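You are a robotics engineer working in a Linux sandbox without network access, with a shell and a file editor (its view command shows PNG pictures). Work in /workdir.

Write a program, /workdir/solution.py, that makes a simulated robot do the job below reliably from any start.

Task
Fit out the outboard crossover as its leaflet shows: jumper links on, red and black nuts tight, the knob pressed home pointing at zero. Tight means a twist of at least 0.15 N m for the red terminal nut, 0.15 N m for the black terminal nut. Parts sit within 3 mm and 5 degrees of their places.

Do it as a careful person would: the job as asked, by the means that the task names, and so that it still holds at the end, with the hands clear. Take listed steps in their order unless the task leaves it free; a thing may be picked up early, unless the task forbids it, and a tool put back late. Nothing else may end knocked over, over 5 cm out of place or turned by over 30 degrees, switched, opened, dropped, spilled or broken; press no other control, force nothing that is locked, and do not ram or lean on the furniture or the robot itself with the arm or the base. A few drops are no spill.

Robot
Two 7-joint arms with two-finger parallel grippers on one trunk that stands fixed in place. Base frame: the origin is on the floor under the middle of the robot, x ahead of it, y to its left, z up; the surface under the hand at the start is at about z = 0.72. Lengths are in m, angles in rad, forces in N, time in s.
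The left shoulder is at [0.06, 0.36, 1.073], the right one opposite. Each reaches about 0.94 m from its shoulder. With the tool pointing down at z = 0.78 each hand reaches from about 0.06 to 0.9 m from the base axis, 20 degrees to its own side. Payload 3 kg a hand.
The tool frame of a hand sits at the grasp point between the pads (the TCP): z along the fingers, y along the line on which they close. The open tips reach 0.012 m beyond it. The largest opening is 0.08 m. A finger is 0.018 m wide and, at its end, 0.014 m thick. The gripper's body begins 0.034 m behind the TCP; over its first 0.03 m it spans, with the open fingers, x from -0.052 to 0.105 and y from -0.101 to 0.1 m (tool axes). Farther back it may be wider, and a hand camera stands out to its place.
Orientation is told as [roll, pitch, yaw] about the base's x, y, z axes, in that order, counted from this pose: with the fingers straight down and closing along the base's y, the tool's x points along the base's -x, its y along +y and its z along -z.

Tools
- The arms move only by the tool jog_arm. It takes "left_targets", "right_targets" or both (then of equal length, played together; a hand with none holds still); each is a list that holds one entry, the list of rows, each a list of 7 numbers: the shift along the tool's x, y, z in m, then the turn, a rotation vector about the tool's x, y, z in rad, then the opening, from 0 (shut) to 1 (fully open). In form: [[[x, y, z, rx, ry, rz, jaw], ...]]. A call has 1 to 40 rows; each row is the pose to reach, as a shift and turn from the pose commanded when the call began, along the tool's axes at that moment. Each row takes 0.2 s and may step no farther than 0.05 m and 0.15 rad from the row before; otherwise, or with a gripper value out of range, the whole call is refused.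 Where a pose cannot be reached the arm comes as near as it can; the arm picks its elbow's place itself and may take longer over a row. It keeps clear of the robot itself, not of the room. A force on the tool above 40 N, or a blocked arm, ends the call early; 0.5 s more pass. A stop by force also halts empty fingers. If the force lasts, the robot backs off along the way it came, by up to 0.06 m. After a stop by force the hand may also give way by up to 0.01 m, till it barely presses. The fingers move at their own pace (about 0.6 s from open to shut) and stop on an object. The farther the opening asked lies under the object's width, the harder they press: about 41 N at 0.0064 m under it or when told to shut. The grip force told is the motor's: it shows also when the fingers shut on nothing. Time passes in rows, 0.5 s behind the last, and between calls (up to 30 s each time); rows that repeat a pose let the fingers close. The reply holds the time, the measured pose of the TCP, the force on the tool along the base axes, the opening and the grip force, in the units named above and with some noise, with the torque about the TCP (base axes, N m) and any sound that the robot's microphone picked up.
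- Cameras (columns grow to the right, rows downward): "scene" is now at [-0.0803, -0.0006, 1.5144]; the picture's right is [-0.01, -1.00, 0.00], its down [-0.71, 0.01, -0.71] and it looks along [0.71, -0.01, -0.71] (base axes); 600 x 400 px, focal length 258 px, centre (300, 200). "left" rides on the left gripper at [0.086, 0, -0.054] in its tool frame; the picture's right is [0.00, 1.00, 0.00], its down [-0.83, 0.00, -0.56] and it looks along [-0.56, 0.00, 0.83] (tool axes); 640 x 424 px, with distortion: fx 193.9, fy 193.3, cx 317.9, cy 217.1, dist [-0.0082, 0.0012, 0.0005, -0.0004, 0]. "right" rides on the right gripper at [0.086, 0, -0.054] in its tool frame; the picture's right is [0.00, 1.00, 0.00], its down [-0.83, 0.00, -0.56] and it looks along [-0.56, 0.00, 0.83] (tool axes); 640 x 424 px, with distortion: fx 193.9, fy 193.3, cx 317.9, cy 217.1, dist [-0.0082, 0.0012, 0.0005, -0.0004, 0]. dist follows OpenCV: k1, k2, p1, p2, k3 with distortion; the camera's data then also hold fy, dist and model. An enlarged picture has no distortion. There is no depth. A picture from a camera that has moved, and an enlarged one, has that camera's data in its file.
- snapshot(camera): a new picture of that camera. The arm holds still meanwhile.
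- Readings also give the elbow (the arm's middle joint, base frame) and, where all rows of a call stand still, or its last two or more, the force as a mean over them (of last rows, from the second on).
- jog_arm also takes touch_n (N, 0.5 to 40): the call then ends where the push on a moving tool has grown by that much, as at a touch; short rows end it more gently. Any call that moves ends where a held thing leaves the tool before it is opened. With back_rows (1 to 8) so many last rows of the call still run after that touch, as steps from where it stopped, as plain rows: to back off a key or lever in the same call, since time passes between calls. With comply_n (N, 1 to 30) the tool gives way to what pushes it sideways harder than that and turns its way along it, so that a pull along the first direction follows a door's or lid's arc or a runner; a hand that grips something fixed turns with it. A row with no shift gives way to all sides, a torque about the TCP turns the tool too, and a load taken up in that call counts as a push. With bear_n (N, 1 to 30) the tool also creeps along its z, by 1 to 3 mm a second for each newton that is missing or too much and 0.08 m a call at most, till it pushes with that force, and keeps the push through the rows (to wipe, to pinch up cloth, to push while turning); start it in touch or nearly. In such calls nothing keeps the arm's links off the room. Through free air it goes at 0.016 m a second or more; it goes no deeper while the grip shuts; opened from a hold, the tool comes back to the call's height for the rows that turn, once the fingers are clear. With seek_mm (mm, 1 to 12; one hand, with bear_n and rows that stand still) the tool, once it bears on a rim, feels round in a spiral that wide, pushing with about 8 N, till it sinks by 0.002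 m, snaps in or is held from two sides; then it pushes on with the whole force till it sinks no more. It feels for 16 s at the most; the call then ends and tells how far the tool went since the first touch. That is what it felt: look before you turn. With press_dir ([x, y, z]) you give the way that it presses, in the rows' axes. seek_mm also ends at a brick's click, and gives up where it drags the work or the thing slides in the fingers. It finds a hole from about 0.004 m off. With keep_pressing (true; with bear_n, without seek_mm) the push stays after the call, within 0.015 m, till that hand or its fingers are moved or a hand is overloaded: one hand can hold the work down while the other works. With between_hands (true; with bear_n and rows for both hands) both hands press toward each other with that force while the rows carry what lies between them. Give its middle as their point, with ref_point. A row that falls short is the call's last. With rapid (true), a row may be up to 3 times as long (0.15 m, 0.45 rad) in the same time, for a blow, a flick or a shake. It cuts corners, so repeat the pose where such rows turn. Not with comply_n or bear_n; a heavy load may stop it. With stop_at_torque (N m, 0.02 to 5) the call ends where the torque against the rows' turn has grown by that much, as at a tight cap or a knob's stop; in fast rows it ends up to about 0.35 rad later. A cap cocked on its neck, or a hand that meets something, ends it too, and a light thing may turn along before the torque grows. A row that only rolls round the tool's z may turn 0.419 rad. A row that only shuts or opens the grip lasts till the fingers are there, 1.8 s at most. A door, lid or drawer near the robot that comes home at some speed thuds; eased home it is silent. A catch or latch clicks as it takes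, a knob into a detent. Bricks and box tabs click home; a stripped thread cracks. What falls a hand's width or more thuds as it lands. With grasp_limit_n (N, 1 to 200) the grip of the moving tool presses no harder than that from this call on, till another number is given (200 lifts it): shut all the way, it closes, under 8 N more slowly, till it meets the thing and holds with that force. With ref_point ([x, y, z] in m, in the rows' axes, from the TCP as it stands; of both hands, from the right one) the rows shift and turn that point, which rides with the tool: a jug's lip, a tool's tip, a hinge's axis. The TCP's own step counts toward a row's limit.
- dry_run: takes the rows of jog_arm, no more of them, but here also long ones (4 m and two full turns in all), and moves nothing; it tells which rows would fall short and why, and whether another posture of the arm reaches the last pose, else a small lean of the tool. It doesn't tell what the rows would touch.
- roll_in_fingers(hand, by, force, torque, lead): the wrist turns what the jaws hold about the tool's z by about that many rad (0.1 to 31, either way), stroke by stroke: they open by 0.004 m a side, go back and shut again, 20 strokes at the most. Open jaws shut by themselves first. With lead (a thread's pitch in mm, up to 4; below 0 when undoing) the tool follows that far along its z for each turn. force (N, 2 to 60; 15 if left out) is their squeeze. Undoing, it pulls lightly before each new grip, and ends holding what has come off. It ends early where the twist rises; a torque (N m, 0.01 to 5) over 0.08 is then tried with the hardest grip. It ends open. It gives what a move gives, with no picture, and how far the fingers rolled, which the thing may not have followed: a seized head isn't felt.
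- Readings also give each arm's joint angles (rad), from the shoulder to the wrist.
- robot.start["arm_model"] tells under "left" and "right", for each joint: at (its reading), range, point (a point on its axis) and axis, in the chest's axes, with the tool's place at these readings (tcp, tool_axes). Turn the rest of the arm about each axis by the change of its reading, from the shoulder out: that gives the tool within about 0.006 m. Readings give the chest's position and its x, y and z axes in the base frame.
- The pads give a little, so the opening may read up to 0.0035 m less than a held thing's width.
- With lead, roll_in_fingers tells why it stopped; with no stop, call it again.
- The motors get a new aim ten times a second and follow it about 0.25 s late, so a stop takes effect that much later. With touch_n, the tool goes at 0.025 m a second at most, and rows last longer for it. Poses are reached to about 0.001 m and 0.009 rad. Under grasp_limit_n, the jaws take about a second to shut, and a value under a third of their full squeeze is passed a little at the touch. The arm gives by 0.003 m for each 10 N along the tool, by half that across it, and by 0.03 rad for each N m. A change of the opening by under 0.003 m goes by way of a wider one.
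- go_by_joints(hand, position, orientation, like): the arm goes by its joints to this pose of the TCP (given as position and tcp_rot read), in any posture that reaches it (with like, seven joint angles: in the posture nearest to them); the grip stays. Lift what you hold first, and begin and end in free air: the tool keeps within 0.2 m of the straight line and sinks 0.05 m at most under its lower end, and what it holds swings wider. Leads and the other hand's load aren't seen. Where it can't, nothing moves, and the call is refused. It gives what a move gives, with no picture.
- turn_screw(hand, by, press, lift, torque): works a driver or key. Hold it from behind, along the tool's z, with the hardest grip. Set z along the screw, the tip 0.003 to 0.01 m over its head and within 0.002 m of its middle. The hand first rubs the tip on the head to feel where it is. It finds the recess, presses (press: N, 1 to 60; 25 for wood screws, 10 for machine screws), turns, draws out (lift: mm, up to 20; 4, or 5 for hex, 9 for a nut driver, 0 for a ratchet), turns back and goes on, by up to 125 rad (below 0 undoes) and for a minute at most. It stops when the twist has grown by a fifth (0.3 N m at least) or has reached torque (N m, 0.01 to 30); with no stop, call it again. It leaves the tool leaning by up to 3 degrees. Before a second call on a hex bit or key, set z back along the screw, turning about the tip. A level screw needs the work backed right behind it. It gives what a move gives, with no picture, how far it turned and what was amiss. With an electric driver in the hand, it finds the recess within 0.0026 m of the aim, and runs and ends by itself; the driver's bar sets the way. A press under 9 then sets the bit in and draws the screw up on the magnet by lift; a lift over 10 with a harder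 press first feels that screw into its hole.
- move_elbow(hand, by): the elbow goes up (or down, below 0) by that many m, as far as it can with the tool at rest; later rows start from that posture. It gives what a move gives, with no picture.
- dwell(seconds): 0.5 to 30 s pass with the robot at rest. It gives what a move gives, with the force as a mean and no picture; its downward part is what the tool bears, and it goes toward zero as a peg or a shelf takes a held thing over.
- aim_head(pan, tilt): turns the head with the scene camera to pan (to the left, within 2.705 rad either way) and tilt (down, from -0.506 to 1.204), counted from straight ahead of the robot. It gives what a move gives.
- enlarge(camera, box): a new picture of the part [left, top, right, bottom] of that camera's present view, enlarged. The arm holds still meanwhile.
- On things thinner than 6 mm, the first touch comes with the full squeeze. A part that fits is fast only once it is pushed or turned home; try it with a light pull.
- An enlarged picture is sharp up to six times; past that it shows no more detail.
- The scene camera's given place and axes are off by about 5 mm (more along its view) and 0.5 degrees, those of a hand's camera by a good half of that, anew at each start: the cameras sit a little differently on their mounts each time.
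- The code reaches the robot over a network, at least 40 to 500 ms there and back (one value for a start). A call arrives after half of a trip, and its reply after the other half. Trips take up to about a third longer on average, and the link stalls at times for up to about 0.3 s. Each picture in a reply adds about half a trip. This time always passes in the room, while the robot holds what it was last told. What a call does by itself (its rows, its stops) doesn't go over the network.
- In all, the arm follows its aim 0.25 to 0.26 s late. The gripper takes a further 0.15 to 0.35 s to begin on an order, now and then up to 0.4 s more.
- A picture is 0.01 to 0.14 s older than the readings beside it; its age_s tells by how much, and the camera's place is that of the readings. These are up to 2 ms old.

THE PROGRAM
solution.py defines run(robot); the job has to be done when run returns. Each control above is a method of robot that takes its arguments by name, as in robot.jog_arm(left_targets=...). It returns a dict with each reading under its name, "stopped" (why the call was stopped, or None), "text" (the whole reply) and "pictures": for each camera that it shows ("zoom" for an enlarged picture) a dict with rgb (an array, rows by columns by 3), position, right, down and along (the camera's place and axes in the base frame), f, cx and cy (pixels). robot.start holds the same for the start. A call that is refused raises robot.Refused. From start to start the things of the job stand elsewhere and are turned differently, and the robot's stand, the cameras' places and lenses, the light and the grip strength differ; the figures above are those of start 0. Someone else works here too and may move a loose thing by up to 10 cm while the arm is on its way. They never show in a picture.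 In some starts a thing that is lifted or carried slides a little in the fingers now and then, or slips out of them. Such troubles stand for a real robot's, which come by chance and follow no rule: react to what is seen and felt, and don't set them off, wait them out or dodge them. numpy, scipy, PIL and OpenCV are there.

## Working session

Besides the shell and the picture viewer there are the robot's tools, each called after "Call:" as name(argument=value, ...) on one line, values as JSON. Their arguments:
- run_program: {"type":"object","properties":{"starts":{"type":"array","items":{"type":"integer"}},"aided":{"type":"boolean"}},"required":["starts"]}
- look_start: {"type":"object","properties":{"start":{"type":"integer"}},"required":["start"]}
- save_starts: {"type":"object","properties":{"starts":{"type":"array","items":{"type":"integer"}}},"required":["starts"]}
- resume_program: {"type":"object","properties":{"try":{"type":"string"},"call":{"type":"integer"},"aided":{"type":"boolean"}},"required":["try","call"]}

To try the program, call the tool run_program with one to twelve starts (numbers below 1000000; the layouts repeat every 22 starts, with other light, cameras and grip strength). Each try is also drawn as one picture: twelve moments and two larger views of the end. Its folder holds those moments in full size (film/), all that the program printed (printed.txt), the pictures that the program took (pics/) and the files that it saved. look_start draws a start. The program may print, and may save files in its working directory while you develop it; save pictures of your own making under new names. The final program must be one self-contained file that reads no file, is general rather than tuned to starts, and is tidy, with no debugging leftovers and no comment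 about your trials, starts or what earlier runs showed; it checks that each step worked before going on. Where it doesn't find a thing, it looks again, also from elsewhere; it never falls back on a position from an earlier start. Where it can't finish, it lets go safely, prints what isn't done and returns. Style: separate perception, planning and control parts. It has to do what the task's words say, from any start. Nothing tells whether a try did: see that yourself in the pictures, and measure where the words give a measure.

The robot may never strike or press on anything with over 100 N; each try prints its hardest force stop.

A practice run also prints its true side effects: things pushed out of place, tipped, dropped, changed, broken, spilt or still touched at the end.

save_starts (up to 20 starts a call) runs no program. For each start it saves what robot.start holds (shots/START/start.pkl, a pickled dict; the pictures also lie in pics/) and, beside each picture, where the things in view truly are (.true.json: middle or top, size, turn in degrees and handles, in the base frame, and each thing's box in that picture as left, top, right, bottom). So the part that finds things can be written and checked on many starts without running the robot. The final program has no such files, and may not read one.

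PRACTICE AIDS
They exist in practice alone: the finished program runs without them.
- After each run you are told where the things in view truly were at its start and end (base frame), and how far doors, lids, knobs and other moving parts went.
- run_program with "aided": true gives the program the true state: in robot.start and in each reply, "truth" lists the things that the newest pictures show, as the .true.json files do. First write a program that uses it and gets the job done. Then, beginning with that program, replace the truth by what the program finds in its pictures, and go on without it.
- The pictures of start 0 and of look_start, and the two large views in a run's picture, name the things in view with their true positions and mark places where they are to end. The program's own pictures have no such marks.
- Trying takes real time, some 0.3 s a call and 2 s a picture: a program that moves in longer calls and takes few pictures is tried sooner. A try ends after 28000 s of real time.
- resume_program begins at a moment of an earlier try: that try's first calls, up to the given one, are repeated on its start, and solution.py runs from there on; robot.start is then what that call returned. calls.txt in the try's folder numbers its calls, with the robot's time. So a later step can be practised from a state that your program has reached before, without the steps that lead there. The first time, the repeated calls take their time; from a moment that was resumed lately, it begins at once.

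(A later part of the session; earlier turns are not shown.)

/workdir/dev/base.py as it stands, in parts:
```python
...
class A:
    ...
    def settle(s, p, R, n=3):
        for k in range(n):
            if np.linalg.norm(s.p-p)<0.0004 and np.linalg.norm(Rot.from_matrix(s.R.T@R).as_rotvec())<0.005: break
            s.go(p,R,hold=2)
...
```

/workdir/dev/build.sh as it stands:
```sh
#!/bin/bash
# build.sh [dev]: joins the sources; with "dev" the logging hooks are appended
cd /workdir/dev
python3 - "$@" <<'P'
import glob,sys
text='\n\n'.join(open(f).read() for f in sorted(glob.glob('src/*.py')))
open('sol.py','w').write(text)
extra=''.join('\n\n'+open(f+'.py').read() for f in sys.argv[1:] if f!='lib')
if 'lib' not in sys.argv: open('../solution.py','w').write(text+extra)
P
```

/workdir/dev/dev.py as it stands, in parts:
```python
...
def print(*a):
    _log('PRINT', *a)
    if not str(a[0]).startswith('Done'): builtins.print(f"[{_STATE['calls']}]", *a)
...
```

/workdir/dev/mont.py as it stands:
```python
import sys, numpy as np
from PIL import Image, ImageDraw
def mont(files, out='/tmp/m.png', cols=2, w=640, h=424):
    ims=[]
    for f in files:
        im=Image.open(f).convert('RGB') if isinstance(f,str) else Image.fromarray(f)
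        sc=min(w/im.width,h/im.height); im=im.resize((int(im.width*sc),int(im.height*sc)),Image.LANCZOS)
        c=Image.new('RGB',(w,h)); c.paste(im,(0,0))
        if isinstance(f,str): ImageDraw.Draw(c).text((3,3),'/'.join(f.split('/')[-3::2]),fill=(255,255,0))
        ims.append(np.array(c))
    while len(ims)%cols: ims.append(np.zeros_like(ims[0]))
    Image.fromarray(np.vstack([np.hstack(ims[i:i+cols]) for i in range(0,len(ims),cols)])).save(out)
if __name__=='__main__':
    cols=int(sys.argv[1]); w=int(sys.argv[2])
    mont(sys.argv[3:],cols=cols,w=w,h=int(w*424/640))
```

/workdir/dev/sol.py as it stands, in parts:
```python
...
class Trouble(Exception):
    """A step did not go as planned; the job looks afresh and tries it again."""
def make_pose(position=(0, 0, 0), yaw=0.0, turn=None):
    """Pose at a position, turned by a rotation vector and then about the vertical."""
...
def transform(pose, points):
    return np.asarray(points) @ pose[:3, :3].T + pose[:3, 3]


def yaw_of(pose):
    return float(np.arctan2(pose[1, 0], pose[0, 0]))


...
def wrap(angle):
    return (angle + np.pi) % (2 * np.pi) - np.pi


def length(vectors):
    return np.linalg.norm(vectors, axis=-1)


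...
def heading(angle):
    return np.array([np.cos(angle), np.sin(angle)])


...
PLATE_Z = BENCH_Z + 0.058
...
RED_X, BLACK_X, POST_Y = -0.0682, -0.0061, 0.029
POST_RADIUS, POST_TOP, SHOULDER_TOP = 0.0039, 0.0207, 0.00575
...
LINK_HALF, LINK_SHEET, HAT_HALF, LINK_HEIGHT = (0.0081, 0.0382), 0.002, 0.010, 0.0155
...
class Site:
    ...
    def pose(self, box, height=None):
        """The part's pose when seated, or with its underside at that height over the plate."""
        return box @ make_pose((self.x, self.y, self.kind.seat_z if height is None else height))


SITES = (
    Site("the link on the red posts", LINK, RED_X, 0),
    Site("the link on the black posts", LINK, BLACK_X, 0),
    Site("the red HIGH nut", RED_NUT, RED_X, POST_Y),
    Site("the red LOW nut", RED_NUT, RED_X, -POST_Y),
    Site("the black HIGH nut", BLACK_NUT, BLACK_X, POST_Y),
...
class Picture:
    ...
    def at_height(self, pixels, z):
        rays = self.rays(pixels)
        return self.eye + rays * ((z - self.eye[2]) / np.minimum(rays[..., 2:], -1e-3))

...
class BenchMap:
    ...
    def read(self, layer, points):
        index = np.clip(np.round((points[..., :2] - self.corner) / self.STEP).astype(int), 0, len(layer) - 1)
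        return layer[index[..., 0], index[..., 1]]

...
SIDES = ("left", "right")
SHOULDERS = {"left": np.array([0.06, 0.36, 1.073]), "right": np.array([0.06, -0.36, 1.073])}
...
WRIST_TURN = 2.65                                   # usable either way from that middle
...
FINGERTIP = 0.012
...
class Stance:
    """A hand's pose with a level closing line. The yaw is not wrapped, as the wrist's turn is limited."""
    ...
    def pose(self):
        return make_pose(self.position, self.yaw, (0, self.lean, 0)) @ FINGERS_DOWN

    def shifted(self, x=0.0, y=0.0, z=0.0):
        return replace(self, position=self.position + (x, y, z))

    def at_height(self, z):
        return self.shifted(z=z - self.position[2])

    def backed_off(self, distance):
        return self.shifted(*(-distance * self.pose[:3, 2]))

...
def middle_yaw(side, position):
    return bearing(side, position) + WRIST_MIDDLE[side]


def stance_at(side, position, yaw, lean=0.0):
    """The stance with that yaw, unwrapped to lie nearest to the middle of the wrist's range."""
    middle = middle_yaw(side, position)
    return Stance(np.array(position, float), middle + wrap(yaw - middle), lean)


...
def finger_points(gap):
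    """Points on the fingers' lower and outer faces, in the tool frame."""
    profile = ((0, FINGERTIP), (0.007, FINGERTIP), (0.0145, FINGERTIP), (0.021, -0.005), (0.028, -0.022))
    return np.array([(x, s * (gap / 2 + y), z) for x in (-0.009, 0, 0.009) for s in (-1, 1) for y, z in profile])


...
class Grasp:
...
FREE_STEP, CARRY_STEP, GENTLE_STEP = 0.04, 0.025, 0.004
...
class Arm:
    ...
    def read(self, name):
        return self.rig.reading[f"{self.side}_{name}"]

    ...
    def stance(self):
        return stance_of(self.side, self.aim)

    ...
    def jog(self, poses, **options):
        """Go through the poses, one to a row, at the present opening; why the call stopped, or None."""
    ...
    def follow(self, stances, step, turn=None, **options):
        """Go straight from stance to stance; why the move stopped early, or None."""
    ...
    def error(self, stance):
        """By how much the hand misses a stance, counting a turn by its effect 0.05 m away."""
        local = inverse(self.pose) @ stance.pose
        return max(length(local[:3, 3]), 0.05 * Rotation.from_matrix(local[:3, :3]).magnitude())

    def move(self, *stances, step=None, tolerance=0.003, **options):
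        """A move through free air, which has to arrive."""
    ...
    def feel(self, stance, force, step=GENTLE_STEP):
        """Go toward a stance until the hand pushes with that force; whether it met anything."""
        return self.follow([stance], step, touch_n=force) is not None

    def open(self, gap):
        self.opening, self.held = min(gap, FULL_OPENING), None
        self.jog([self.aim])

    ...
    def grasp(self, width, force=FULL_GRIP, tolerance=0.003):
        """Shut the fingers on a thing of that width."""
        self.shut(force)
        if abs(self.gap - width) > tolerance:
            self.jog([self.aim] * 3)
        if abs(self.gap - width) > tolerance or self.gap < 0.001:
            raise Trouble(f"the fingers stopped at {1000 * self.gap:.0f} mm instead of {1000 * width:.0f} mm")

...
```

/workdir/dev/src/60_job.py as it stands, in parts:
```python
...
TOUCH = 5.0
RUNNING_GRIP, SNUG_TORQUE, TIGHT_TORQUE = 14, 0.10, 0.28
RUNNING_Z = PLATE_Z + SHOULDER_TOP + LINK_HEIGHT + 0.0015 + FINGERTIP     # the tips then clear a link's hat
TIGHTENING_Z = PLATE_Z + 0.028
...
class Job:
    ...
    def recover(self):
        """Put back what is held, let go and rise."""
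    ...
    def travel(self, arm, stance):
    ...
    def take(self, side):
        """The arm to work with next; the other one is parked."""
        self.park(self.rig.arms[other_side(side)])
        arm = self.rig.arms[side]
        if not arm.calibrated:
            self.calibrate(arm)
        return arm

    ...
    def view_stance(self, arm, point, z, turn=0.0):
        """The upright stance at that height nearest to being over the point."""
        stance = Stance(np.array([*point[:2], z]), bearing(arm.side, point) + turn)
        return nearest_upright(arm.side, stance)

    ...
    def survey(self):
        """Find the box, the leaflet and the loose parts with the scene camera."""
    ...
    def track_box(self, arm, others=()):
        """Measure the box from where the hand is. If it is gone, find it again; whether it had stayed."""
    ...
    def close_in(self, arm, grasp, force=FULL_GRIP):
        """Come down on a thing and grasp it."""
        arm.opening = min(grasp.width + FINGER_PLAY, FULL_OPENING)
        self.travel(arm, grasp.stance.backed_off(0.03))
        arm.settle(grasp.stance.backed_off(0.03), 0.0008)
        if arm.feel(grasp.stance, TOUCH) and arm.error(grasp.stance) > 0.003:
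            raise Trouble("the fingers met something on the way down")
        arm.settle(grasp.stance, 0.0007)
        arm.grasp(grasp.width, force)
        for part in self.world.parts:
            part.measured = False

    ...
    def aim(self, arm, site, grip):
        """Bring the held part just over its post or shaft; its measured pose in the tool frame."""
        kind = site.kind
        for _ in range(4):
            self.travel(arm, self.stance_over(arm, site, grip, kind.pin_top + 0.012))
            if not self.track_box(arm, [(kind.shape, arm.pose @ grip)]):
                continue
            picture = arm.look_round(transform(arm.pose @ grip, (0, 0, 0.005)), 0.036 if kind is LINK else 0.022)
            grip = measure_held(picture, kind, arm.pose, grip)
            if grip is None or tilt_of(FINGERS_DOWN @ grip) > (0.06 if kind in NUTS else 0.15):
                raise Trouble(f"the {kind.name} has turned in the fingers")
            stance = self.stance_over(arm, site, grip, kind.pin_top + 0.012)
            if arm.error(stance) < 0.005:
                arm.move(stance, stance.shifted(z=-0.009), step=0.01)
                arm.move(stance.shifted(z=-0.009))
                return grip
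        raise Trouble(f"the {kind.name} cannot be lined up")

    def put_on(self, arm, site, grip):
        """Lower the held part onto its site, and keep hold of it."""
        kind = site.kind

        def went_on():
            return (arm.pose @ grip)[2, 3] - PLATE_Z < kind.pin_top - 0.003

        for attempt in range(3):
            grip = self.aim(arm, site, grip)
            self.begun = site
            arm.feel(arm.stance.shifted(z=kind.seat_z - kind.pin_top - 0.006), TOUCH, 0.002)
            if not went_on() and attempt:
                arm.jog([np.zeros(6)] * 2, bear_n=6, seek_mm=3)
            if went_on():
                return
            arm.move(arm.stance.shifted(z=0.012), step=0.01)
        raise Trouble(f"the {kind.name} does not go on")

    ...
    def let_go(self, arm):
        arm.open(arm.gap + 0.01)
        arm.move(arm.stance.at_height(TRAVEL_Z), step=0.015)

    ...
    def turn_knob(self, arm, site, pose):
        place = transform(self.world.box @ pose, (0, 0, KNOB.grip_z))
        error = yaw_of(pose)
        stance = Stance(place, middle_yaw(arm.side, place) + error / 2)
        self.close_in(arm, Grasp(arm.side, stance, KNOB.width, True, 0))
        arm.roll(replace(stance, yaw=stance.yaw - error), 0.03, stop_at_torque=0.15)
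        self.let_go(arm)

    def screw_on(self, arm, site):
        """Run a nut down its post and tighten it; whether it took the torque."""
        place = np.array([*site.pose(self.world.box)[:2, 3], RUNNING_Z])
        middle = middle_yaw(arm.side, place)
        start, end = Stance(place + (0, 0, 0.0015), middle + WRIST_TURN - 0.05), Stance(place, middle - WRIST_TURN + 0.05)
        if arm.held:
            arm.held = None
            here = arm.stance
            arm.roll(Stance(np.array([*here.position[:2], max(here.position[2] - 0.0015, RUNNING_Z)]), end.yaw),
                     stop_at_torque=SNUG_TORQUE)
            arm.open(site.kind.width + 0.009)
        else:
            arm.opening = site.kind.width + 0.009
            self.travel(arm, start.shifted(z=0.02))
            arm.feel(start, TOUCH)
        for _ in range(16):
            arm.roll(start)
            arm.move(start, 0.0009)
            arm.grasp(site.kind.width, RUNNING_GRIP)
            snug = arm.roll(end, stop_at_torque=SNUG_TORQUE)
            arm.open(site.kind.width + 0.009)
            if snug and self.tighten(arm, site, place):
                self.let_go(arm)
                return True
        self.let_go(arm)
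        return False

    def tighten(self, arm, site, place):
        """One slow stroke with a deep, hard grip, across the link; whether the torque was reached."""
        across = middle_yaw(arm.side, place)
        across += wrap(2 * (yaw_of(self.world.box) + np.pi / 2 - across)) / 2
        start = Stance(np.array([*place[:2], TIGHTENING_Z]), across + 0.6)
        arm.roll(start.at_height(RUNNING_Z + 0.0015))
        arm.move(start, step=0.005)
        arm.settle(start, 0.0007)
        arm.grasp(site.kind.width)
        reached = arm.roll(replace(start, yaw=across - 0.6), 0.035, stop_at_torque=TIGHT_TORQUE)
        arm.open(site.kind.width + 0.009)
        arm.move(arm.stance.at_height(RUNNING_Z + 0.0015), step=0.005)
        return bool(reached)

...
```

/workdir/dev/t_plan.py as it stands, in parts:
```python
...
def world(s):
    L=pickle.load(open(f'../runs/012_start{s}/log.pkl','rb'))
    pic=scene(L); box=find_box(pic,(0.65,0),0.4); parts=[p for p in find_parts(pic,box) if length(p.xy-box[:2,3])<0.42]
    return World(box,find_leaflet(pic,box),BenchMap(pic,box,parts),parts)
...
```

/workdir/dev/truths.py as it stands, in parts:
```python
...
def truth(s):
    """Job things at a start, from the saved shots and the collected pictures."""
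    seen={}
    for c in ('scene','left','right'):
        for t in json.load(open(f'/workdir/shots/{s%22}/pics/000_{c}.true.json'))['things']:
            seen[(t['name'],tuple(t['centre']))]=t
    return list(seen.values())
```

```bash
cd /workdir/dev; cat dev.py; echo ------; cat exp1.py; echo -----; cat lg.sh; echo ----; cat t_survey.py; ls; ls ../runs; ls ../shots | head -30
```

```text
# ---- development hooks (not part of the program)
import pickle, time, traceback, builtins
np.set_printoptions(precision=4, suppress=True, linewidth=220)
_T0 = time.time(); _META = []; _STATE = {'pics': 0, 'calls': 0, 'time': 0}
def _log(*a):
    with open('log.txt', 'a') as f: builtins.print(*a, file=f)
def print(*a):
    _log('PRINT', *a)
    if not str(a[0]).startswith('Done'): builtins.print(f"[{_STATE['calls']}]", *a)
def _desc(T):
    return 'None' if T is None else f"{(T[:3,3]*1000).round(1)} yaw {np.degrees(yaw_of(T)):.1f} tilt {np.degrees(min(tilt_of(T), np.pi-tilt_of(T))):.1f}"
_call = Rig.call
def _logged_call(self, control, **k):
    r = _call(self, control, **k); _STATE['calls'] += 1
    if 'pictures' in r and 'zoom' in (r['pictures'] or {}): _STATE['pics'] += 1
    if control in ('jog_arm', 'go_by_joints'):
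        side = k.get('hand') or ('left' if 'left_targets' in k else 'right'); a = self.arms[side]; s = stance_of(side, a.pose)
        opt = {n: v for n, v in k.items() if 'targets' not in n} if control == 'jog_arm' else 'GO'; rows = k.get(side + '_targets', [[]])[0]
        _log(f"  {_STATE['calls']} t{r['time']:.0f} {side[0]} n{len(rows)} {opt or ''} p{(s.position*1000).round(1)} y{s.yaw:.2f} l{s.lean:.2f} q{a.read('joint angles')[2]:.1f} gap{a.gap*1000:.1f} g{a.read('grasp_force'):.0f} F{a.read('contact_force')} T{a.read('ft_torque')[2]} {r['stopped'] or ''} {r.get('heard') or ''}")
    return r
Rig.call = _logged_call
_look = Arm.look
def _logged_look(self, points):
    p = _look(self, points); p.index = _STATE['calls']
    _META.append(dict(call=p.index, n=_STATE['pics'], pose=p.pose, focal=p.focal, centre=p.centre + 0.5, gap=self.gap, tool=self.pose, side=self.side))
    return p
Arm.look = _logged_look
_fit = fit_shape
def fit_shape(pictures, shape, pose, *a, **k):
    f = _fit(pictures, shape, pose, *a, **k)
    name = {id(BOX): 'box', id(LINK.shape): 'link', id(RED_NUT.shape): 'nut', id(KNOB.shape): 'knob'}.get(id(shape))
    _log(f"    fit {name} pic{getattr(pictures[0], 'index', 'S')} s{f.support:.2f} n{f.count} {_desc(f.pose)}")
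    _META.append(dict(fit=name, call=getattr(pictures[0], 'index', None), pose=f.pose, start=pose, support=f.support))
    return f
def _trace(owner, name, show=None):
    fn = getattr(owner, name) if owner else globals()[name]
    def wrapped(*a, **k):
        if owner: _log(f"> {name} {[x.name if isinstance(x, Site) else x.side if isinstance(x, Arm) else x.kind.name if isinstance(x, Part) else '' for x in a[1:3]]} call {_STATE['calls']} real {time.time()-_T0:.0f}")
        r = fn(*a, **k)
        if show: _log(f"    = {name} {show(r, a)}")
        return r
    setattr(owner, name, wrapped) if owner else globals().__setitem__(name, wrapped)
for _n in [n for n in vars(Job) if callable(vars(Job)[n]) and n not in ('__init__', 'run', 'advance', 'travel', 'park', 'take', 'nearer_side', 'view_stance', 'note_part', 'stance_over', 'close_in', 'let_go', 'track_box', 'read_scene', 'choose_action', 'calibrate')]: _trace(Job, _n)
_trace(Job, 'read_scene', lambda r, a: f"box {_desc(a[0].world.box)} leaflet {_desc(a[0].world.leaflet)} " + ' '.join(f"{p.kind.colour}{p.xy.round(3)}" for p in a[0].world.parts))
_trace(Job, 'calibrate', lambda r, a: _desc(inverse(HAND_MOUNT) @ a[1].mount))
_trace(None, 'measure_held', lambda r, a: _desc(r) + ' from ' + _desc(a[3]))
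_trace(None, 'measure_on_site', lambda r, a: _desc(r))
_trace(None, 'plan_action', lambda r, a: r and f"{r.grasp.side} {r.part and r.part.kind.name} shift {r.shift} at {r.grasp.stance.position} y{r.grasp.stance.yaw:.2f} l{r.grasp.stance.lean} w{r.grasp.width}")
_run = run
def run(robot):
    try: _run(robot)
    except Exception: _log(traceback.format_exc()); raise
    finally: pickle.dump(_META, open('meta.pkl', 'wb')); _log('real', round(time.time() - _T0), _STATE)
------
def run(robot):
    job=Job(robot); job.survey(); W=job.world
    arm=job.take('left')
    def meas():
        job.travel(arm, job.view_stance(arm, W.box[:3,3], PLATE_Z+0.1)); job.track_box(arm); job.track_box(arm); return W.box.copy()
    b0=meas()
    tests=[((BLACK_X,POST_Y),np.pi,0.05,0.0),((BLACK_X,-POST_Y),np.pi,0.05,-0.3),((RED_X,POST_Y),0.0,0.06,0.0),((BLACK_X,-POST_Y),-np.pi/2,0.05,0.0),((RED_X,-POST_Y),np.pi-0.3,0.05,0.0),((BLACK_X,POST_Y),0.5,0.05,0.0)]
    for post,ang,dist,lean in tests:
        d=np.r_[heading(ang),0]; P=transform(b0,(*post,0))
        yaw=ang+np.pi if abs(wrap(ang))>1.4 else ang
        s=stance_at('left',P-0.017*d+(0,0,0.023),yaw,lean)
        arm.opening=0.004
        job.travel(arm,s.shifted(z=0.03)); hit=arm.feel(s,5)
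        g=s.shifted(*((dist+0.004)*d))
        st=arm.follow([s.shifted(*(0.02*d))],0.004); f1=arm.read('contact_force'),arm.gap
        st=arm.follow([g],0.006); f2=arm.read('contact_force'),arm.gap; e=(arm.pose[:3,3]-g.position)*1000
        if lean==0 and post==(BLACK_X,POST_Y): arm.look_round(P+dist*d+(0,0,0.015),0.03)
        arm.move(g.shifted(*(-0.008*d)), g.shifted(*(-0.008*d)).shifted(z=0.03),step=0.01)
        W.box=make_pose(dist*d)@W.box; b1=meas()
        P1=transform(b1,(*post,0)); r=b0[:3,3]-P
        print(post,ang,dist,'hit',hit,st,f1,f2,'lag',e.round(1),'post moved',((P1-P)*1000).round(1),'along %.1f'%((P1-P)@d*1000),'turn %.1f'%np.degrees(wrap(yaw_of(b1)-yaw_of(b0))),'r along %.1f across %.1f'%(r@d*1000,np.cross(d,r)[2]*1000))
        b0=b1
-----
#!/bin/bash
# lg.sh RUN FROM TO [width]
awk -v a=$2 -v b=$3 '/^  [0-9]+ t/{n=$1} /^> .* call [0-9]+/{for(i=1;i<=NF;i++) if($i=="call") n=$(i+1)} n>=a && n<=b' /workdir/runs/$1/log.txt | sed -e "s/'grasp_limit_n'/gl/; s/'stop_at_torque'/sat/; s/'touch_n'/tn/; s/stopped in row/STOP/; s/(left hand): //; s/(right hand): //; s/; the commanded pose is now the measured one\.*//; s/the push on the tool.*/touch/; s/the torque against.*/torque/" -e 's/  */ /g' | cut -c1-${4:-170}
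----
import pickle,time,sys
from sol import *
from truths import truth
from mont import mont
np.set_printoptions(precision=3,suppress=True,linewidth=160)
MOUNT=make_pose((0.086,0,-0.054)); MOUNT[:3,:3]=np.array([[0,1,0],[-.827,0,-.5622],[-.5622,0,.827]]).T
def scene(L):
    t=[p for p in L if p['tag']=='tile']; p=t[0]
    im=np.vstack([np.hstack([t[0]['rgb'],t[2]['rgb']]),np.hstack([t[1]['rgb'],t[3]['rgb']])])
    T=make_pose(p['position']); T[:3,:3]=np.c_[p['right'],p['down'],p['along']]
    return Picture(im,T,p['f'],(p['cx'],p['cy']))
def handpic(p,mount=MOUNT):
    T=make_pose(p['tp']); T[:3,:3]=p['tR']
    return Picture(p['rgb'],T@mount,p['f'],(p['cx'],p['cy']),(hand_shape(p.get('gap',0.08)),T))
def draw(pic,bodies,others=(),im=None):
    im=pic.rgb.copy() if im is None else im
    for sh,T in bodies:
        for a in visible_edges(pic,sh,T,others)[2]: cv2.circle(im,(int(a[0]*16),int(a[1]*16)),12,(0,255,255),-1,cv2.LINE_AA,4)
    return im
if __name__=='__main__':
  ims=[]
  for s in (0,3,5,7,10,11,13,14,17,18):
    L=pickle.load(open(f'../runs/012_start{s}/log.pkl','rb')); tr=truth(s)
    tb=[t for t in tr if 'cross' in t['name']][0]
    for k,pic in enumerate([scene(L)]+[handpic(p) for p in L if p['tag']=='wide']):
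        t0=time.time(); box=find_box(pic,(0.65,0) if k==0 else tb['centre'][:2],0.4 if k==0 else 0.15); t1=time.time()
        if box is None: print(s,k,'NO BOX'); continue
        off=box[:2,3]-tb['centre'][:2]
        o=f"{s} {k} box {off*1000} {np.degrees(wrap(yaw_of(box)-np.radians(tb['yaw']))):.1f} s{fit_box([pic],box,()).support:.2f} "
        if k==0:
            lf=find_leaflet(pic,box); o+='leaf '+('None' if lf is None else f"{lf[:2,3]+0.0965*lf[:2,0]-off} {np.degrees(yaw_of(lf))-90:.0f} ")
        t2=time.time(); parts=find_parts(pic,box)
        for p in parts:
            c=[(length(p.xy-off-t['centre'][:2]),t) for t in tr if p.kind.name.split()[0] in t['name']]; d,t=min(c,key=lambda a:a[0])
            o+=f"| {p.kind.colour[:3]} "+(f"{d*1000:.0f}" if d<0.02 else f"FALSE{p.xy}")+(f" {np.degrees(wrap(2*(yaw_of(p.pose)-np.radians(t['yaw'])))/2):.0f}d" if p.kind is LINK else '')
        print(o,f"n={len(parts)} t {t1-t0:.1f} {t2-t1:.1f} {time.time()-t2:.1f}")
        ims.append(draw(pic,[(BOX,box)]+[(p.kind.shape,p.pose) for p in parts]))
  pickle.dump(ims,open('/tmp/ims.pkl','wb'))
base.py
build.sh
collect.py
dev.py
e1.py
e2.py
e3.py
e4.py
e5.py
e6.py
e7.py
e8.py
e9.py
exp1.py
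lg.sh
meas.py
meas2.py
meas3.py
meas4.py
meas5.py
mont.py
show.sh
sol.py
src
t_plan.py
t_survey.py
truths.py
002_start0
003_start0
004_start2
005_start2
006_start2
007_start2
008_start2
009_start2
010_start2
011_start18
011_start2
012_start0
012_start10
012_start11
012_start13
012_start14
012_start17
012_start18
012_start3
012_start5
012_start7
013_start10
013_start14
014_start0
014_start1
014_start11
014_start12
014_start2
014_start3
014_start4
014_start5
014_start6
014_start7
014_start8
014_start9
015_start7
016_start2
017_start2
0
1
10
11
12
13
14
15
16
17
18
19
2
3
4
5
6
7
8
9
```

View /workdir/start0/pics/000_scene.png

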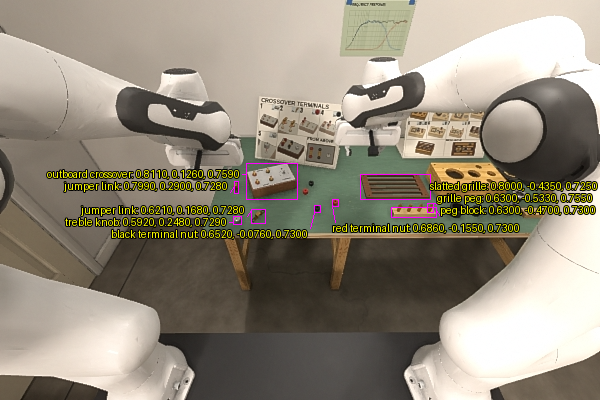

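```bash
cd /workdir/dev; cat truths.py; cat t_plan.py; ./build.sh lib; python3 - <<'P'
from sol import *
from truths import truth
for s in range(20):
    tr=truth(s); tb=[t for t in tr if 'cross' in t['name']]
    if not tb: print(s,'none'); continue
    tb=tb[0]; box=make_pose((*tb['centre'][:2],PLATE_Z),np.radians(tb['yaw']))
    o=f"{s} box {np.round(tb['centre'][:2],3)} yaw {tb['yaw']:.0f} "
    for site in SITES:
        p=site.pose(box,0.02)[:3,3]
        d=[length(p[:2]-SHOULDERS[k][:2]) for k in SIDES]
        o+=f" {min(d):.3f}{'LR'[int(np.argmin(d))]}"
    print(o)
P
```

```text
import json,re,pickle,numpy as np
def truth(s):
    """Job things at a start, from the saved shots and the collected pictures."""
    seen={}
    for c in ('scene','left','right'):
        for t in json.load(open(f'/workdir/shots/{s%22}/pics/000_{c}.true.json'))['things']:
            seen[(t['name'],tuple(t['centre']))]=t
    return list(seen.values())
from t_survey import *
import sys
def world(s):
    L=pickle.load(open(f'../runs/012_start{s}/log.pkl','rb'))
    pic=scene(L); box=find_box(pic,(0.65,0),0.4); parts=[p for p in find_parts(pic,box) if length(p.xy-box[:2,3])<0.42]
    return World(box,find_leaflet(pic,box),BenchMap(pic,box,parts),parts)
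def play(W):
    W=replace(W,parts=list(W.parts),fitted=[]); todo=list(SITES); o=[]; tm=0
    while todo and len(o)<25:
        t0=time.time(); a=plan_action(W,todo); tm=max(tm,time.time()-t0)
        if a is None: o.append('STUCK'+todo[0].kind.colour); break
        if a.part is None: W=W.with_box_shifted(a.shift); o.append(f"BOX{a.grasp.side[0]}{a.shift[0]*100:.0f},{a.shift[1]*100:.0f}w{a.grasp.width*1000:.0f}"+(f"l{a.grasp.stance.lean}" if a.grasp.stance.lean else ''))
        elif a.shift is None: W.parts.remove(a.part); W.fitted.append(todo.pop(0)); o.append(a.grasp.side[0])
        else:
            W.parts.remove(a.part); W.parts.append(Part(a.part.kind,make_pose(a.shift)@a.part.pose)); o.append(f"mv{a.part.kind.colour[:3]}{a.grasp.side[0]}{length(a.shift)*100:.0f}"+(f"l{a.grasp.stance.lean}" if a.grasp.stance.lean else ''))
    return o,tm,todo
if __name__=='__main__':
  for s in (0,3,5,7,10,11,13,14,17,18):
    o,tm,_=play(world(s)); print(s,' '.join(o),f"{tm:.1f}s")
0 box [0.811 0.126] yaw -70  0.747L 0.783L 0.772L 0.723L 0.806L 0.760L 0.821L
1 box [0.742 0.013] yaw 175  0.829L 0.771L 0.820R 0.819L 0.767R 0.761L 0.708L
2 box [0.707 0.041] yaw 179  0.784L 0.727L 0.795L 0.773L 0.740L 0.715L 0.666L
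3 box [0.794 0.101] yaw 178  0.844L 0.784L 0.852L 0.836L 0.793L 0.776L 0.720L
4 box [0.781 0.011] yaw -163  0.852L 0.806L 0.871L 0.834L 0.812R 0.786L 0.753R
5 box [0.725 0.035] yaw -9  0.675L 0.734L 0.667L 0.685L 0.726L 0.743L 0.799L
6 box [0.789 0.029] yaw -92  0.777L 0.798L 0.805L 0.750L 0.825L 0.772L 0.794R
7 box [0.557 0.094] yaw 70  0.577L 0.565L 0.549L 0.605L 0.536L 0.593L 0.562L
8 box [ 0.779 -0.044] yaw -7  0.728R 0.780R 0.744R 0.712R 0.795R 0.766R 0.836R
9 box [ 0.77  -0.078] yaw 164  0.819R 0.769R 0.803R 0.836R 0.752R 0.787R 0.720R
10 box [ 0.586 -0.204] yaw -125  0.604R 0.553R 0.620R 0.588R 0.572R 0.536R 0.500R
11 box [ 0.805 -0.048] yaw -14  0.754R 0.803R 0.773R 0.736R 0.821R 0.786R 0.854R
12 box [0.787 0.046] yaw 114  0.829R 0.796L 0.800R 0.858R 0.777L 0.816L 0.752L
13 box [0.606 0.086] yaw -109  0.606L 0.610L 0.635L 0.577L 0.639L 0.581L 0.618L
14 box [0.739 0.008] yaw 158  0.817R 0.771L 0.797R 0.831L 0.754R 0.769L 0.705L
15 box [0.775 0.009] yaw 174  0.861L 0.802L 0.848R 0.852L 0.794R 0.793L 0.739L
16 box [ 0.738 -0.017] yaw -178  0.822R 0.765R 0.811R 0.821L 0.754R 0.767L 0.708R
17 box [0.578 0.047] yaw -85  0.568L 0.602L 0.593L 0.543L 0.625L 0.578L 0.624R
18 box [ 0.715 -0.028] yaw -98  0.738L 0.738R 0.765L 0.710L 0.762R 0.714R 0.698R
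19 box [0.761 0.049] yaw -169  0.824L 0.772L 0.840L 0.809L 0.789L 0.756L 0.716L
```

```bash
cd /workdir/dev; python3 - <<'P'
import re
p='src/60_job.py'; t=open(p).read()
def rep(a,b):
    global t
    assert t.count(a)==1,(a,t.count(a))
    t=t.replace(a,b)
rep('''RUNNING_Z = PLATE_Z + SHOULDER_TOP + LINK_HEIGHT + 0.0015 + FINGERTIP     # the tips then clear a link's hat''',
    '''RUNNING_Z = PLATE_Z + SHOULDER_TOP + LINK_HEIGHT + 0.0028 + FINGERTIP     # the tips then clear a link's hat
STROKE_SINK, STROKE_RISE, NUT_PLAY = 0.0008, 0.005, 0.009
USUAL_STROKES, MOST_STROKES = 9, 16''')
rep('''        arm.settle(grasp.stance.backed_off(0.03), 0.0008)
''','')
rep('''        arm.settle(grasp.stance, 0.0007)
''','''        arm.move(grasp.stance, tolerance=0.001)
''')
rep('''                arm.move(stance, stance.shifted(z=-0.009), step=0.01)
                arm.move(stance.shifted(z=-0.009))
''','''                arm.move(stance, stance.shifted(z=-0.009), step=0.01, tolerance=0.0007)
''')
rep("arm.jog([np.zeros(6)] * 2, bear_n=6, seek_mm=3)","arm.jog([arm.aim] * 2, bear_n=6, seek_mm=3)")
rep("arm.roll(replace(stance, yaw=stance.yaw - error), 0.03, stop_at_torque=0.15)","arm.follow([replace(stance, yaw=stance.yaw - error)], GENTLE_STEP, 0.03, stop_at_torque=0.15)")
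i=t.index('    def screw_on'); j=t.index('def run(robot)')
t=t[:i]+'''    def screw_on(self, arm, site):
        """Run a nut down its post and tighten it; whether it took the torque."""
        place = np.array([*site.pose(self.world.box)[:2, 3], RUNNING_Z])
        first, last = middle_yaw(arm.side, place) + np.array([1, -1]) * (WRIST_TURN - 0.05)
        start = Stance(place + (0, 0, STROKE_SINK), first)
        if arm.held:
            arm.held = None
            self.stroke(arm, replace(arm.stance, lean=0.0), last)
        else:
            arm.opening = site.kind.width + NUT_PLAY
            self.travel(arm, start.shifted(z=0.02))
            if arm.feel(start, TOUCH):
                raise Trouble(f"the fingers do not go round {site.name}")
        for count in range(MOST_STROKES):
            self.swing_back(arm, start)
            arm.grasp(site.kind.width, RUNNING_GRIP)
            snug = self.stroke(arm, start, last)
            tight = (snug or count >= USUAL_STROKES) and self.tighten(arm, site, place)
            if tight:
                break
        self.let_go(arm)
        return tight

    def swing_back(self, arm, stance):
        """Turn the open fingers round a nut, well above the link, and lower them to a stance."""
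        raised = stance.at_height(RUNNING_Z + STROKE_RISE)
        arm.move(replace(raised, yaw=arm.stance.yaw), raised, stance, step=0.006, tolerance=0.001)

    def stroke(self, arm, start, yaw):
        """Turn the gripped nut until the hand has that yaw, and open; whether the nut came to sit snug."""
        end = replace(start.shifted(z=-STROKE_SINK), yaw=yaw)
        stopped = arm.follow([start, end], GENTLE_STEP, stop_at_torque=SNUG_TORQUE)
        arm.open(arm.gap + NUT_PLAY)
        return stopped is not None

    def tighten(self, arm, site, place):
        """One slow stroke with a deep, hard grip, across the link; whether the torque was reached."""
        across = middle_yaw(arm.side, place)
        across += wrap(2 * (yaw_of(self.world.box) + np.pi / 2 - across)) / 2
        start = Stance(np.array([*place[:2], TIGHTENING_Z]), across + 0.6)
        self.swing_back(arm, start)
        arm.grasp(site.kind.width)
        torque = float(np.clip(TORQUE_PER_GRIP * arm.read("grasp_force"), *TIGHT_TORQUES))
        stopped = arm.follow([replace(start, yaw=across - 0.6)], GENTLE_STEP, 0.035, stop_at_torque=torque)
        arm.open(site.kind.width + NUT_PLAY)
        return "torque" in (stopped or "")


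'''+t[j:]
rep("RUNNING_GRIP, SNUG_TORQUE, TIGHT_TORQUE = 14, 0.10, 0.28","""RUNNING_GRIP, SNUG_TORQUE = 14, 0.10
TIGHT_TORQUES, TORQUE_PER_GRIP = (0.21, 0.28), 0.0125     # N m; as much as the grip can pass on, within these""")
open(p,'w').write(t)
P
grep -n "settle\|arm.roll" src/*.py
cat > exp2.py <<'P'
def run(robot):
    job=Job(robot); job.survey(); W=job.world
    arm=job.take('left')
    def meas():
        job.travel(arm, job.view_stance(arm, W.box[:3,3], PLATE_Z+0.1)); job.track_box(arm); job.track_box(arm); return W.box.copy()
    b0=meas()
    # mode, post, pull angle, distance, lean
    tests=[('along',(BLACK_X,POST_Y),np.pi,0.05,0.0),('along',(BLACK_X,-POST_Y),0.0,0.05,0.0),('hook',(BLACK_X,-POST_Y),np.pi,0.05,0.3),('along',(RED_X,POST_Y),0.0,0.05,0.0),
           ('hook',(BLACK_X,POST_Y),np.pi,0.05,0.55),('hook',(BLACK_X,POST_Y),0.0,0.05,0.0),('shoulder',(BLACK_X,POST_Y),np.pi,0.05,0.0),('across',(BLACK_X,-POST_Y),0.0,0.05,0.0),('along',(RED_X,-POST_Y),np.pi,0.05,0.0)]
    for mode,post,ang,dist,lean in tests:
      try:
        d=np.r_[heading(ang),0]; P=transform(b0,(*post,0))
        if mode=='along':
            s=stance_at('left',P+(0,0,0.0205),ang+np.pi/2 if ang==0 else ang-np.pi/2); s=stance_at('left',s.position,-np.pi/2)
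            job.close_in(arm,Grasp('left',s,2*POST_RADIUS,False,0))
        elif mode=='across':
            s=stance_at('left',P+(0,0,0.0205),0); job.close_in(arm,Grasp('left',s,2*POST_RADIUS,False,0))
        elif mode=='shoulder':
            s=stance_at('left',P+(0,0,0.0132),0); job.close_in(arm,Grasp('left',s,0.0195,False,0))
        else:
            s=stance_at('left',P,0 if lean==0 else np.pi,lean)
            low=transform(s.pose,finger_points(0))
            tip=low[np.argsort(low[:,2])[:18]]
            s=s.shifted(z=PLATE_Z+0.0075-low[:,2].min()).shifted(*(-(0.016+0.004*lean)*d))
            arm.opening=0.0
            job.travel(arm,s.shifted(z=0.03)); hit=arm.feel(s,5)
            if hit: print('hit',arm.error(s))
        extra=0.003 if mode=='hook' else 0
        g=s.shifted(*((dist+extra)*d))
        st=arm.follow([s.shifted(*(0.02*d))],0.004); f1=arm.read('contact_force'),arm.gap
        st=arm.follow([g],0.006); f2=arm.read('contact_force'),arm.gap; e=(arm.pose[:3,3]-g.position)*1000
        back=g.shifted(*(-0.005*d)); arm.follow([back],0.004)
        if mode!='hook': arm.open(arm.gap+0.016)
        arm.move(back.shifted(*(-0.003*d)), back.shifted(*(-0.003*d)).shifted(z=0.03),step=0.01)
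        W.box=make_pose(dist*d)@W.box; b1=meas()
        P1=transform(b1,(*post,0)); r=b0[:3,3]-P
        print(mode,ang,lean,st,f1,f2,'lag',e.round(1),'post moved',((P1-P)*1000).round(1),'turn %.1f'%np.degrees(wrap(yaw_of(b1)-yaw_of(b0))),'r along %.1f across %.1f'%(r@d*1000,np.cross(d,r)[2]*1000))
        b0=b1
      except Trouble as e:
        print(mode,'TROUBLE',e); job.recover(); b0=meas()
P
./build.sh exp2 dev
```

```text
(no output)
```

Call:
run_program(starts=[2,18])

```text
start 2: the program ran to its end; ended at 254 s after 167 calls; force stops 4, the hardest at 40 N; side effects: none; picture: runs/018_start2/film.png
truly, at the start (base frame, m): outboard crossover middle [0.707, 0.041, 0.759], turned 179.0 degrees; jumper link middle [0.622, 0.189, 0.728], turned -120.0 degrees; jumper link middle [0.767, 0.272, 0.728], turned -8.0 degrees; red terminal nut middle [0.699, -0.095, 0.73], turned -14.0 degrees; red terminal nut middle [0.778, -0.216, 0.73], turned -83.0 degrees; black terminal nut middle [0.83, -0.161, 0.73], turned 173.0 degrees; black terminal nut middle [0.63, -0.236, 0.73], turned -67.0 degrees; treble knob middle [0.698, 0.299, 0.729], turned 12.0 degrees; grille peg middle [0.63, -0.407, 0.755], turned -90.0 degrees; grille peg middle [0.63, -0.449, 0.755], turned -90.0 degrees; grille peg middle [0.63, -0.491, 0.755], turned -90.0 degrees; peg block middle [0.63, -0.47, 0.73], turned -90.0 degrees; grille peg middle [0.63, -0.533, 0.755], turned -90.0 degrees
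truly, at the end (base frame, m): outboard crossover middle [0.65, 0.016, 0.759], turned -174.0 degrees; jumper link middle [0.622, 0.189, 0.728], turned -120.0 degrees; jumper link middle [0.767, 0.272, 0.728], turned -8.0 degrees; red terminal nut middle [0.699, -0.095, 0.73], turned -14.0 degrees; red terminal nut middle [0.778, -0.216, 0.73], turned -83.0 degrees; black terminal nut middle [0.83, -0.161, 0.73], turned 173.0 degrees; black terminal nut middle [0.63, -0.236, 0.73], turned -67.0 degrees; treble knob middle [0.698, 0.299, 0.729], turned 12.0 degrees; leaflet middle [1.017, 0.035, 0.853], turned -84.0 degrees
[40] along 3.141592653589793 0.0 None ([10.7, -3.2, 0.7], 0.0074) ([11.3, -2.8, 0.1], 0.0074) lag [3.3 0.2 0.6] post moved [-46.5  -0.8   0. ] turn -14.4 r along 5.7 across -29.1
[57] along 0.0 0.0 stopped in row 3 (left hand): the force on the tool passed its limit at 40 N (the readings are from after the stop); the commanded pose is now the measured one ([-1.1, 0.8, 0.5], 0.0074) ([0.6, 0.1, -0.1], 0.0074) lag [-41.4  -0.8   0.2] post moved [30.1 -0.   0. ] turn -7.2 r along -13.5 across -26.4
[71] hook 3.141592653589793 0.3 None ([15.4, 1.5, 5.3], 0.0) ([16.9, 0.8, 6.4], 0.0) lag [8.  2.2 5.6] post moved [-38.3   2.5   0. ] turn 7.3 r along 16.6 across 24.5
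[88] along 0.0 0.0 None ([-10.9, -0.9, -0.4], 0.0074) ([-12.8, 0.1, 0.8], 0.0075) lag [-3.3 -2.2 -2. ] post moved [46.9 -0.9  0. ] turn 14.7 r along -58.4 across 45.7
[102] hook 3.141592653589793 0.55 None ([16.6, 0.0, 7.8], 0.0) ([21.1, -0.3, 11.9], 0.0) lag [9.6 1.3 9.8] post moved [-31.4  -3.1   0. ] turn -6.8 r along 6.0 across -29.0
[116] hook 0.0 0.0 stopped in row 4 (left hand): the force on the tool passed its limit at 40 N (the readings are from after the stop); the commanded pose is now the measured one ([-12.9, -1.8, 1.0], 0.0) ([0.9, 1.0, -0.6], 0.01) lag [-29.7  -3.8  -1. ] post moved [40.8 -4.1  0. ] turn 10.9 r along -2.5 across 29.5
[133] shoulder 3.141592653589793 0.0 stopped in row 6 (left hand): the held thing left the tool; the commanded pose is now the measured one ([10.0, -2.7, -0.5], 0.0196) ([0.3, -0.5, 0.4], 0.0001) lag [10.7  0.4  0.5] post moved [-16.7   0.6   0. ] turn -4.5 r along 8.0 across -28.5
[150] across 0.0 0.0 None ([-0.5, 0.4, -0.4], 0.0001) ([0.2, 0.1, 0.8], 0.0001) lag [ 0.1 -0.2  0. ] post moved [ 2.3 -0.5  0. ] turn -0.6 r along -6.5 across -28.9
[167] along 3.141592653589793 0.0 None ([12.7, 3.5, 0.6], 0.0073) ([11.7, 4.8, 0.5], 0.0073) lag [3.9 4.1 0.3] post moved [-46.    4.8   0. ] turn 7.7 r along 68.9 across 27.4

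start 18: the program ran to its end; ended at 281 s after 171 calls; force stops 0; side effects: none; picture: runs/018_start18/film.png
truly, at the start (base frame, m): outboard crossover middle [0.715, -0.028, 0.759], turned -98.0 degrees; jumper link middle [0.849, 0.1, 0.728], turned -158.0 degrees; jumper link middle [0.676, 0.172, 0.728], turned -24.0 degrees; red terminal nut middle [0.648, -0.205, 0.73], turned 136.0 degrees; red terminal nut middle [0.801, -0.302, 0.73], turned -22.0 degrees; black terminal nut middle [0.713, -0.193, 0.73], turned 108.0 degrees; black terminal nut middle [0.782, -0.247, 0.73], turned 82.0 degrees; treble knob middle [0.601, 0.197, 0.729], turned -57.0 degrees; grille peg middle [0.63, -0.507, 0.755], turned -90.0 degrees; grille peg middle [0.63, -0.549, 0.755], turned -90.0 degrees; grille peg middle [0.63, -0.591, 0.755], turned -90.0 degrees; peg block middle [0.63, -0.57, 0.73], turned -90.0 degrees; grille peg middle [0.63, -0.633, 0.755], turned -90.0 degrees
truly, at the end (base frame, m): outboard crossover middle [0.687, -0.01, 0.759], turned -111.0 degrees; jumper link middle [0.849, 0.1, 0.728], turned -158.0 degrees; jumper link middle [0.676, 0.172, 0.728], turned -24.0 degrees; red terminal nut middle [0.648, -0.205, 0.73], turned 136.0 degrees; red terminal nut middle [0.801, -0.302, 0.73], turned -22.0 degrees; black terminal nut middle [0.713, -0.193, 0.73], turned 108.0 degrees; black terminal nut middle [0.782, -0.247, 0.73], turned 82.0 degrees; treble knob middle [0.601, 0.197, 0.729], turned -57.0 degrees; leaflet middle [1.037, 0.019, 0.853], turned -87.0 degrees
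[40] along 3.141592653589793 0.0 None ([10.5, 0.1, -0.2], 0.0074) ([10.6, 0.4, 0.6], 0.0073) lag [3.2 2.1 0.3] post moved [-46.8   0.5   0. ] turn -5.2 r along 29.6 across 2.0
[57] along 0.0 0.0 None ([-13.9, 5.0, 1.8], 0.0078) ([-12.0, 4.3, 1.3], 0.0079) lag [-3.4  1.3 -2.3] post moved [47.   3.2  0. ] turn -12.6 r along 26.8 across -12.6
[71] hook 3.141592653589793 0.3 None ([16.4, 1.8, 4.6], 0.0001) ([13.4, 3.4, 7.4], 0.0001) lag [7.  2.3 5.2] post moved [-39.5   1.4   0. ] turn 8.5 r along -23.4 across 18.1
[88] along 0.0 0.0 None ([-11.4, -2.3, 0.2], 0.0075) ([-13.4, -3.8, 0.3], 0.0075) lag [-5.3 -3.5 -2.2] post moved [44.1 -3.9  0. ] turn -14.1 r along -48.0 across -56.5
[102] hook 3.141592653589793 0.55 None ([14.9, -0.5, 6.8], 0.0001) ([20.2, -0.7, 14.0], 0.0001) lag [9.7 1.7 9.1] post moved [-31.8  -1.8   0. ] turn -6.7 r along 27.9 across -9.9
[113] hook 0.0 0.0 None ([-15.2, -2.0, 2.7], 0.0001) ([-15.5, -0.7, 3.6], 0.0001) lag [-5.6 -4.1  0.3] post moved [44.1 -0.6  0. ] turn 3.3 r along -26.6 across 13.1
[130] shoulder 3.141592653589793 0.0 stopped in row 4 (left hand): the held thing left the tool; the commanded pose is now the measured one ([9.7, -2.4, 0.0], 0.0195) ([-0.5, -0.5, -0.1], 0.0003) lag [18.9  0.5  0.1] post moved [-8.5  0.5  0. ] turn -0.8 r along 27.3 across -11.6
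[152] across 0.0 0.0 None ([-0.8, 0.3, 0.4], 0.0) ([-0.5, -0.2, 0.0], 0.0) lag [-0.3  1.2  0.5] post moved [ 3.1 -0.2  0. ] turn -0.8 r along 20.0 across -21.9
[171] along 3.141592653589793 0.0 None ([7.5, 3.8, -0.7], 0.0073) ([7.3, 5.1, -0.5], 0.0072) lag [4.6 3.6 0.2] post moved [-46.    4.8   0. ] turn 15.4 r along 17.2 across 72.1
```

```bash
cd /workdir/dev; ./lg.sh 018_start2 41 58; echo; ./lg.sh 018_start2 103 117; grep -n "fit box" ../runs/018_start2/log.txt | awk 'NR%2==0' | cut -c1-100
```

```text
 41 t61 l n12 p[681.2 67.2 828.5] y-1.57 l0.00 q0.4 gap23.3 g0 F[0.3, -0.2, -1.3] T-0.01 
 42 t63 l n9 {tn: 5.0} p[680.8 67.4 799.1] y-1.57 l0.00 q0.4 gap23.3 g0 F[-0.3, 0.0, 0.4] T-0.01 
 43 t64 l n2 p[680.8 67.4 798.9] y-1.57 l0.00 q0.4 gap23.3 g0 F[0.0, -0.3, -0.3] T-0.03 
 44 t65 l n1 {gl: 200} p[680.5 67.4 799. ] y-1.57 l0.00 q0.4 gap7.4 g29 F[-1.4, -0.1, 0.5] T0.04 
 45 t67 l n7 p[689. 66.5 798.5] y-1.58 l0.00 q0.4 gap7.4 g29 F[-1.1, 0.8, 0.5] T-0.01 STOP 6 the force on the tool passed its limit at 40 N (the readings are from after t
 46 t68 l n9 p[689.6 66.6 798.7] y-1.58 l0.01 q0.4 gap7.4 g30 F[0.6, 0.1, -0.1] T-0.03 STOP 3 the force on the tool passed its limit at 40 N (the readings are from after 
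 47 t70 l n11 p[700.9 65.9 798.2] y-1.58 l0.00 q0.4 gap7.2 g29 F[-1.0, -0.6, 0.5] T-0.07 STOP 6 the force on the tool passed its limit at 40 N (the readings are from afte
 48 t71 l n1 p[701. 65.9 798.2] y-1.58 l0.00 q0.4 gap23.4 g0 F[0.4, -0.4, -0.6] T-0.02 
 49 t73 l n8 p[723.1 67.3 828.5] y-1.57 l-0.00 q0.4 gap23.4 g0 F[-0.3, -0.3, 0.4] T-0.03 
 50 t76 l n11 p[718. 40.5 877.8] y-0.45 l0.00 q0.2 gap23.4 g0 F[0.7, 0.5, 0.9] T0.01 
 fit box pic52 s0.13 n77 [710.1 36.1 778. ] yaw 164.1 tilt 0.0
 53 t79 l n6 p[769. 41.6 997.2] y-0.42 l0.00 q0.2 gap23.4 g0 F[-1.0, 0.2, 0.2] T-0.02 
 fit box pic55 s0.89 n518 [694.6 42.7 778. ] yaw 157.7 tilt 0.0
 fit box pic55 s0.40 n234 [694.8 42.7 778. ] yaw -22.3 tilt 0.0
 fit box pic57 s0.93 n489 [694.5 42.8 778. ] yaw 157.7 tilt 0.0
PRINT along 0.0 0.0 STOP 3 the force on the tool passed its limit at 40 N (the readings are from after the stop) ([-1.1, 0.8, 0.5], 0.0074) ([0.6, 0.1, -0.1], 0.0074) lag
 58 t88 l n27 p[728.3 67.6 829.7] y-3.14 l0.30 q0.4 gap0.0 g20 F[-0.4, -0.3, 0.2] T-0.02 

 103 t166 l n8 p[655.2 -6.5 827.2] y0.00 l0.00 q-0.0 gap0.0 g20 F[-0.6, 1.0, 0.0] T0.02 
 104 t168 l n9 {tn: 5} p[655. -6.2 797.8] y0.00 l0.01 q-0.0 gap0.0 g20 F[0.0, -0.6, -0.1] T0.01 
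 105 t170 l n7 p[670.1 -8.8 796.5] y-0.00 l0.01 q-0.0 gap0.0 g20 F[-12.9, -1.8, 1.0] T-0.04 
 106 t171 l n7 p[678.4 -9.7 796.5] y-0.00 l0.01 q-0.0 gap10.0 g2 F[0.9, 1.0, -0.6] T-0.03 STOP 4 the force on the tool passed its limit at 40 N (the readings are from aft
 107 t174 l n8 p[698.4 -8.6 798. ] y-0.00 l0.01 q-0.0 gap0.4 g1 F[-14.6, -2.5, 3.3] T-0.05 
 108 t175 l n6 p[699.7 -5.2 827.9] y0.00 l0.00 q-0.0 gap0.2 g0 F[0.2, 0.1, 0.0] T0.0 
 109 t177 l n6 p[718.7 24. 877.5] y-0.47 l-0.00 q0.1 gap0.2 g0 F[0.6, -0.3, -0.5] T0.04 
 fit box pic111 s0.20 n113 [710.5 22.9 778. ] yaw 174.2 tilt 0.0
 112 t180 l n6 p[759.6 27.4 998.4] y-0.45 l0.00 q0.1 gap0.2 g0 F[-0.2, 0.7, 0.2] T0.04 
 fit box pic114 s0.44 n274 [704.2 18.6 778. ] yaw 3.8 tilt 0.0
 fit box pic114 s0.90 n556 [704. 18.6 778. ] yaw -176.2 tilt 0.0
 fit box pic116 s0.90 n498 [704. 18.5 778. ] yaw -176.2 tilt 0.0
PRINT hook 0.0 0.0 STOP 4 the force on the tool passed its limit at 40 N (the readings are from after the stop) ([-12.9, -1.8, 1.0], 0.0) ([0.9, 1.0, -0.6], 0.01) lag [-2
 117 t186 l n8 p[711.4 -10.3 822.1] y-0.00 l0.00 q0.0 gap36.1 g0 F[-0.6, -0.2, -0.3] T-0.01 
6:    fit box picS s0.52 n316 [708.1  32.8 778. ] yaw 178.9 tilt 0.0
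14:    fit box pic14 s0.76 n432 [706.1  42.4 778. ] yaw 179.3 tilt 0.0
17:    fit box picS s0.33 n203 [703.3  39.7 778. ] yaw -0.8 tilt 0.0
23:    fit box pic21 s0.83 n498 [706.6  41.3 778. ] yaw 179.3 tilt 0.0
35:    fit box pic35 s0.24 n140 [659.6  40.3 778. ] yaw 179.5 tilt 0.0
38:    fit box pic38 s0.42 n268 [667.7  41.  778. ] yaw -15.1 tilt 0.0
51:    fit box pic52 s0.13 n77 [710.1  36.1 778. ] yaw 164.1 tilt 0.0
54:    fit box pic55 s0.40 n234 [694.8  42.7 778. ] yaw -22.3 tilt 0.0
64:    fit box pic66 s0.27 n142 [652.9  44.8 778. ] yaw 157.6 tilt 0.0
67:    fit box pic69 s0.42 n265 [659.6  43.4 778. ] yaw -15.0 tilt 0.0
80:    fit box pic83 s0.21 n123 [706.  44. 778.] yaw 164.3 tilt 0.0
83:    fit box pic86 s0.90 n554 [696.8  26.3 778. ] yaw 179.7 tilt 0.0
93:    fit box pic97 s0.18 n91 [656.7  22.2 778. ] yaw 179.8 tilt 0.0
96:    fit box pic100 s0.42 n267 [668.8  23.7 778. ] yaw -7.1 tilt 0.0
106:    fit box pic111 s0.20 n113 [710.5  22.9 778. ] yaw 174.2 tilt 0.0
109:    fit box pic114 s0.90 n556 [704.   18.6 778. ] yaw -176.2 tilt 0.0
122:    fit box pic128 s0.11 n67 [645.5  21.  778. ] yaw -177.7 tilt 0.0
125:    fit box pic131 s0.43 n273 [689.5  19.6 778. ] yaw -0.7 tilt 0.0
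138:    fit box pic145 s0.29 n162 [747.9  18.3 778. ] yaw 178.7 tilt 0.0
141:    fit box pic148 s0.43 n266 [691.8  19.3 778. ] yaw -1.3 tilt 0.0
154:    fit box pic162 s0.28 n167 [647.1  23.4 778. ] yaw 179.5 tilt 0.0
157:    fit box pic165 s0.84 n522 [649.8  15.2 778. ] yaw -173.6 tilt 0.0
```

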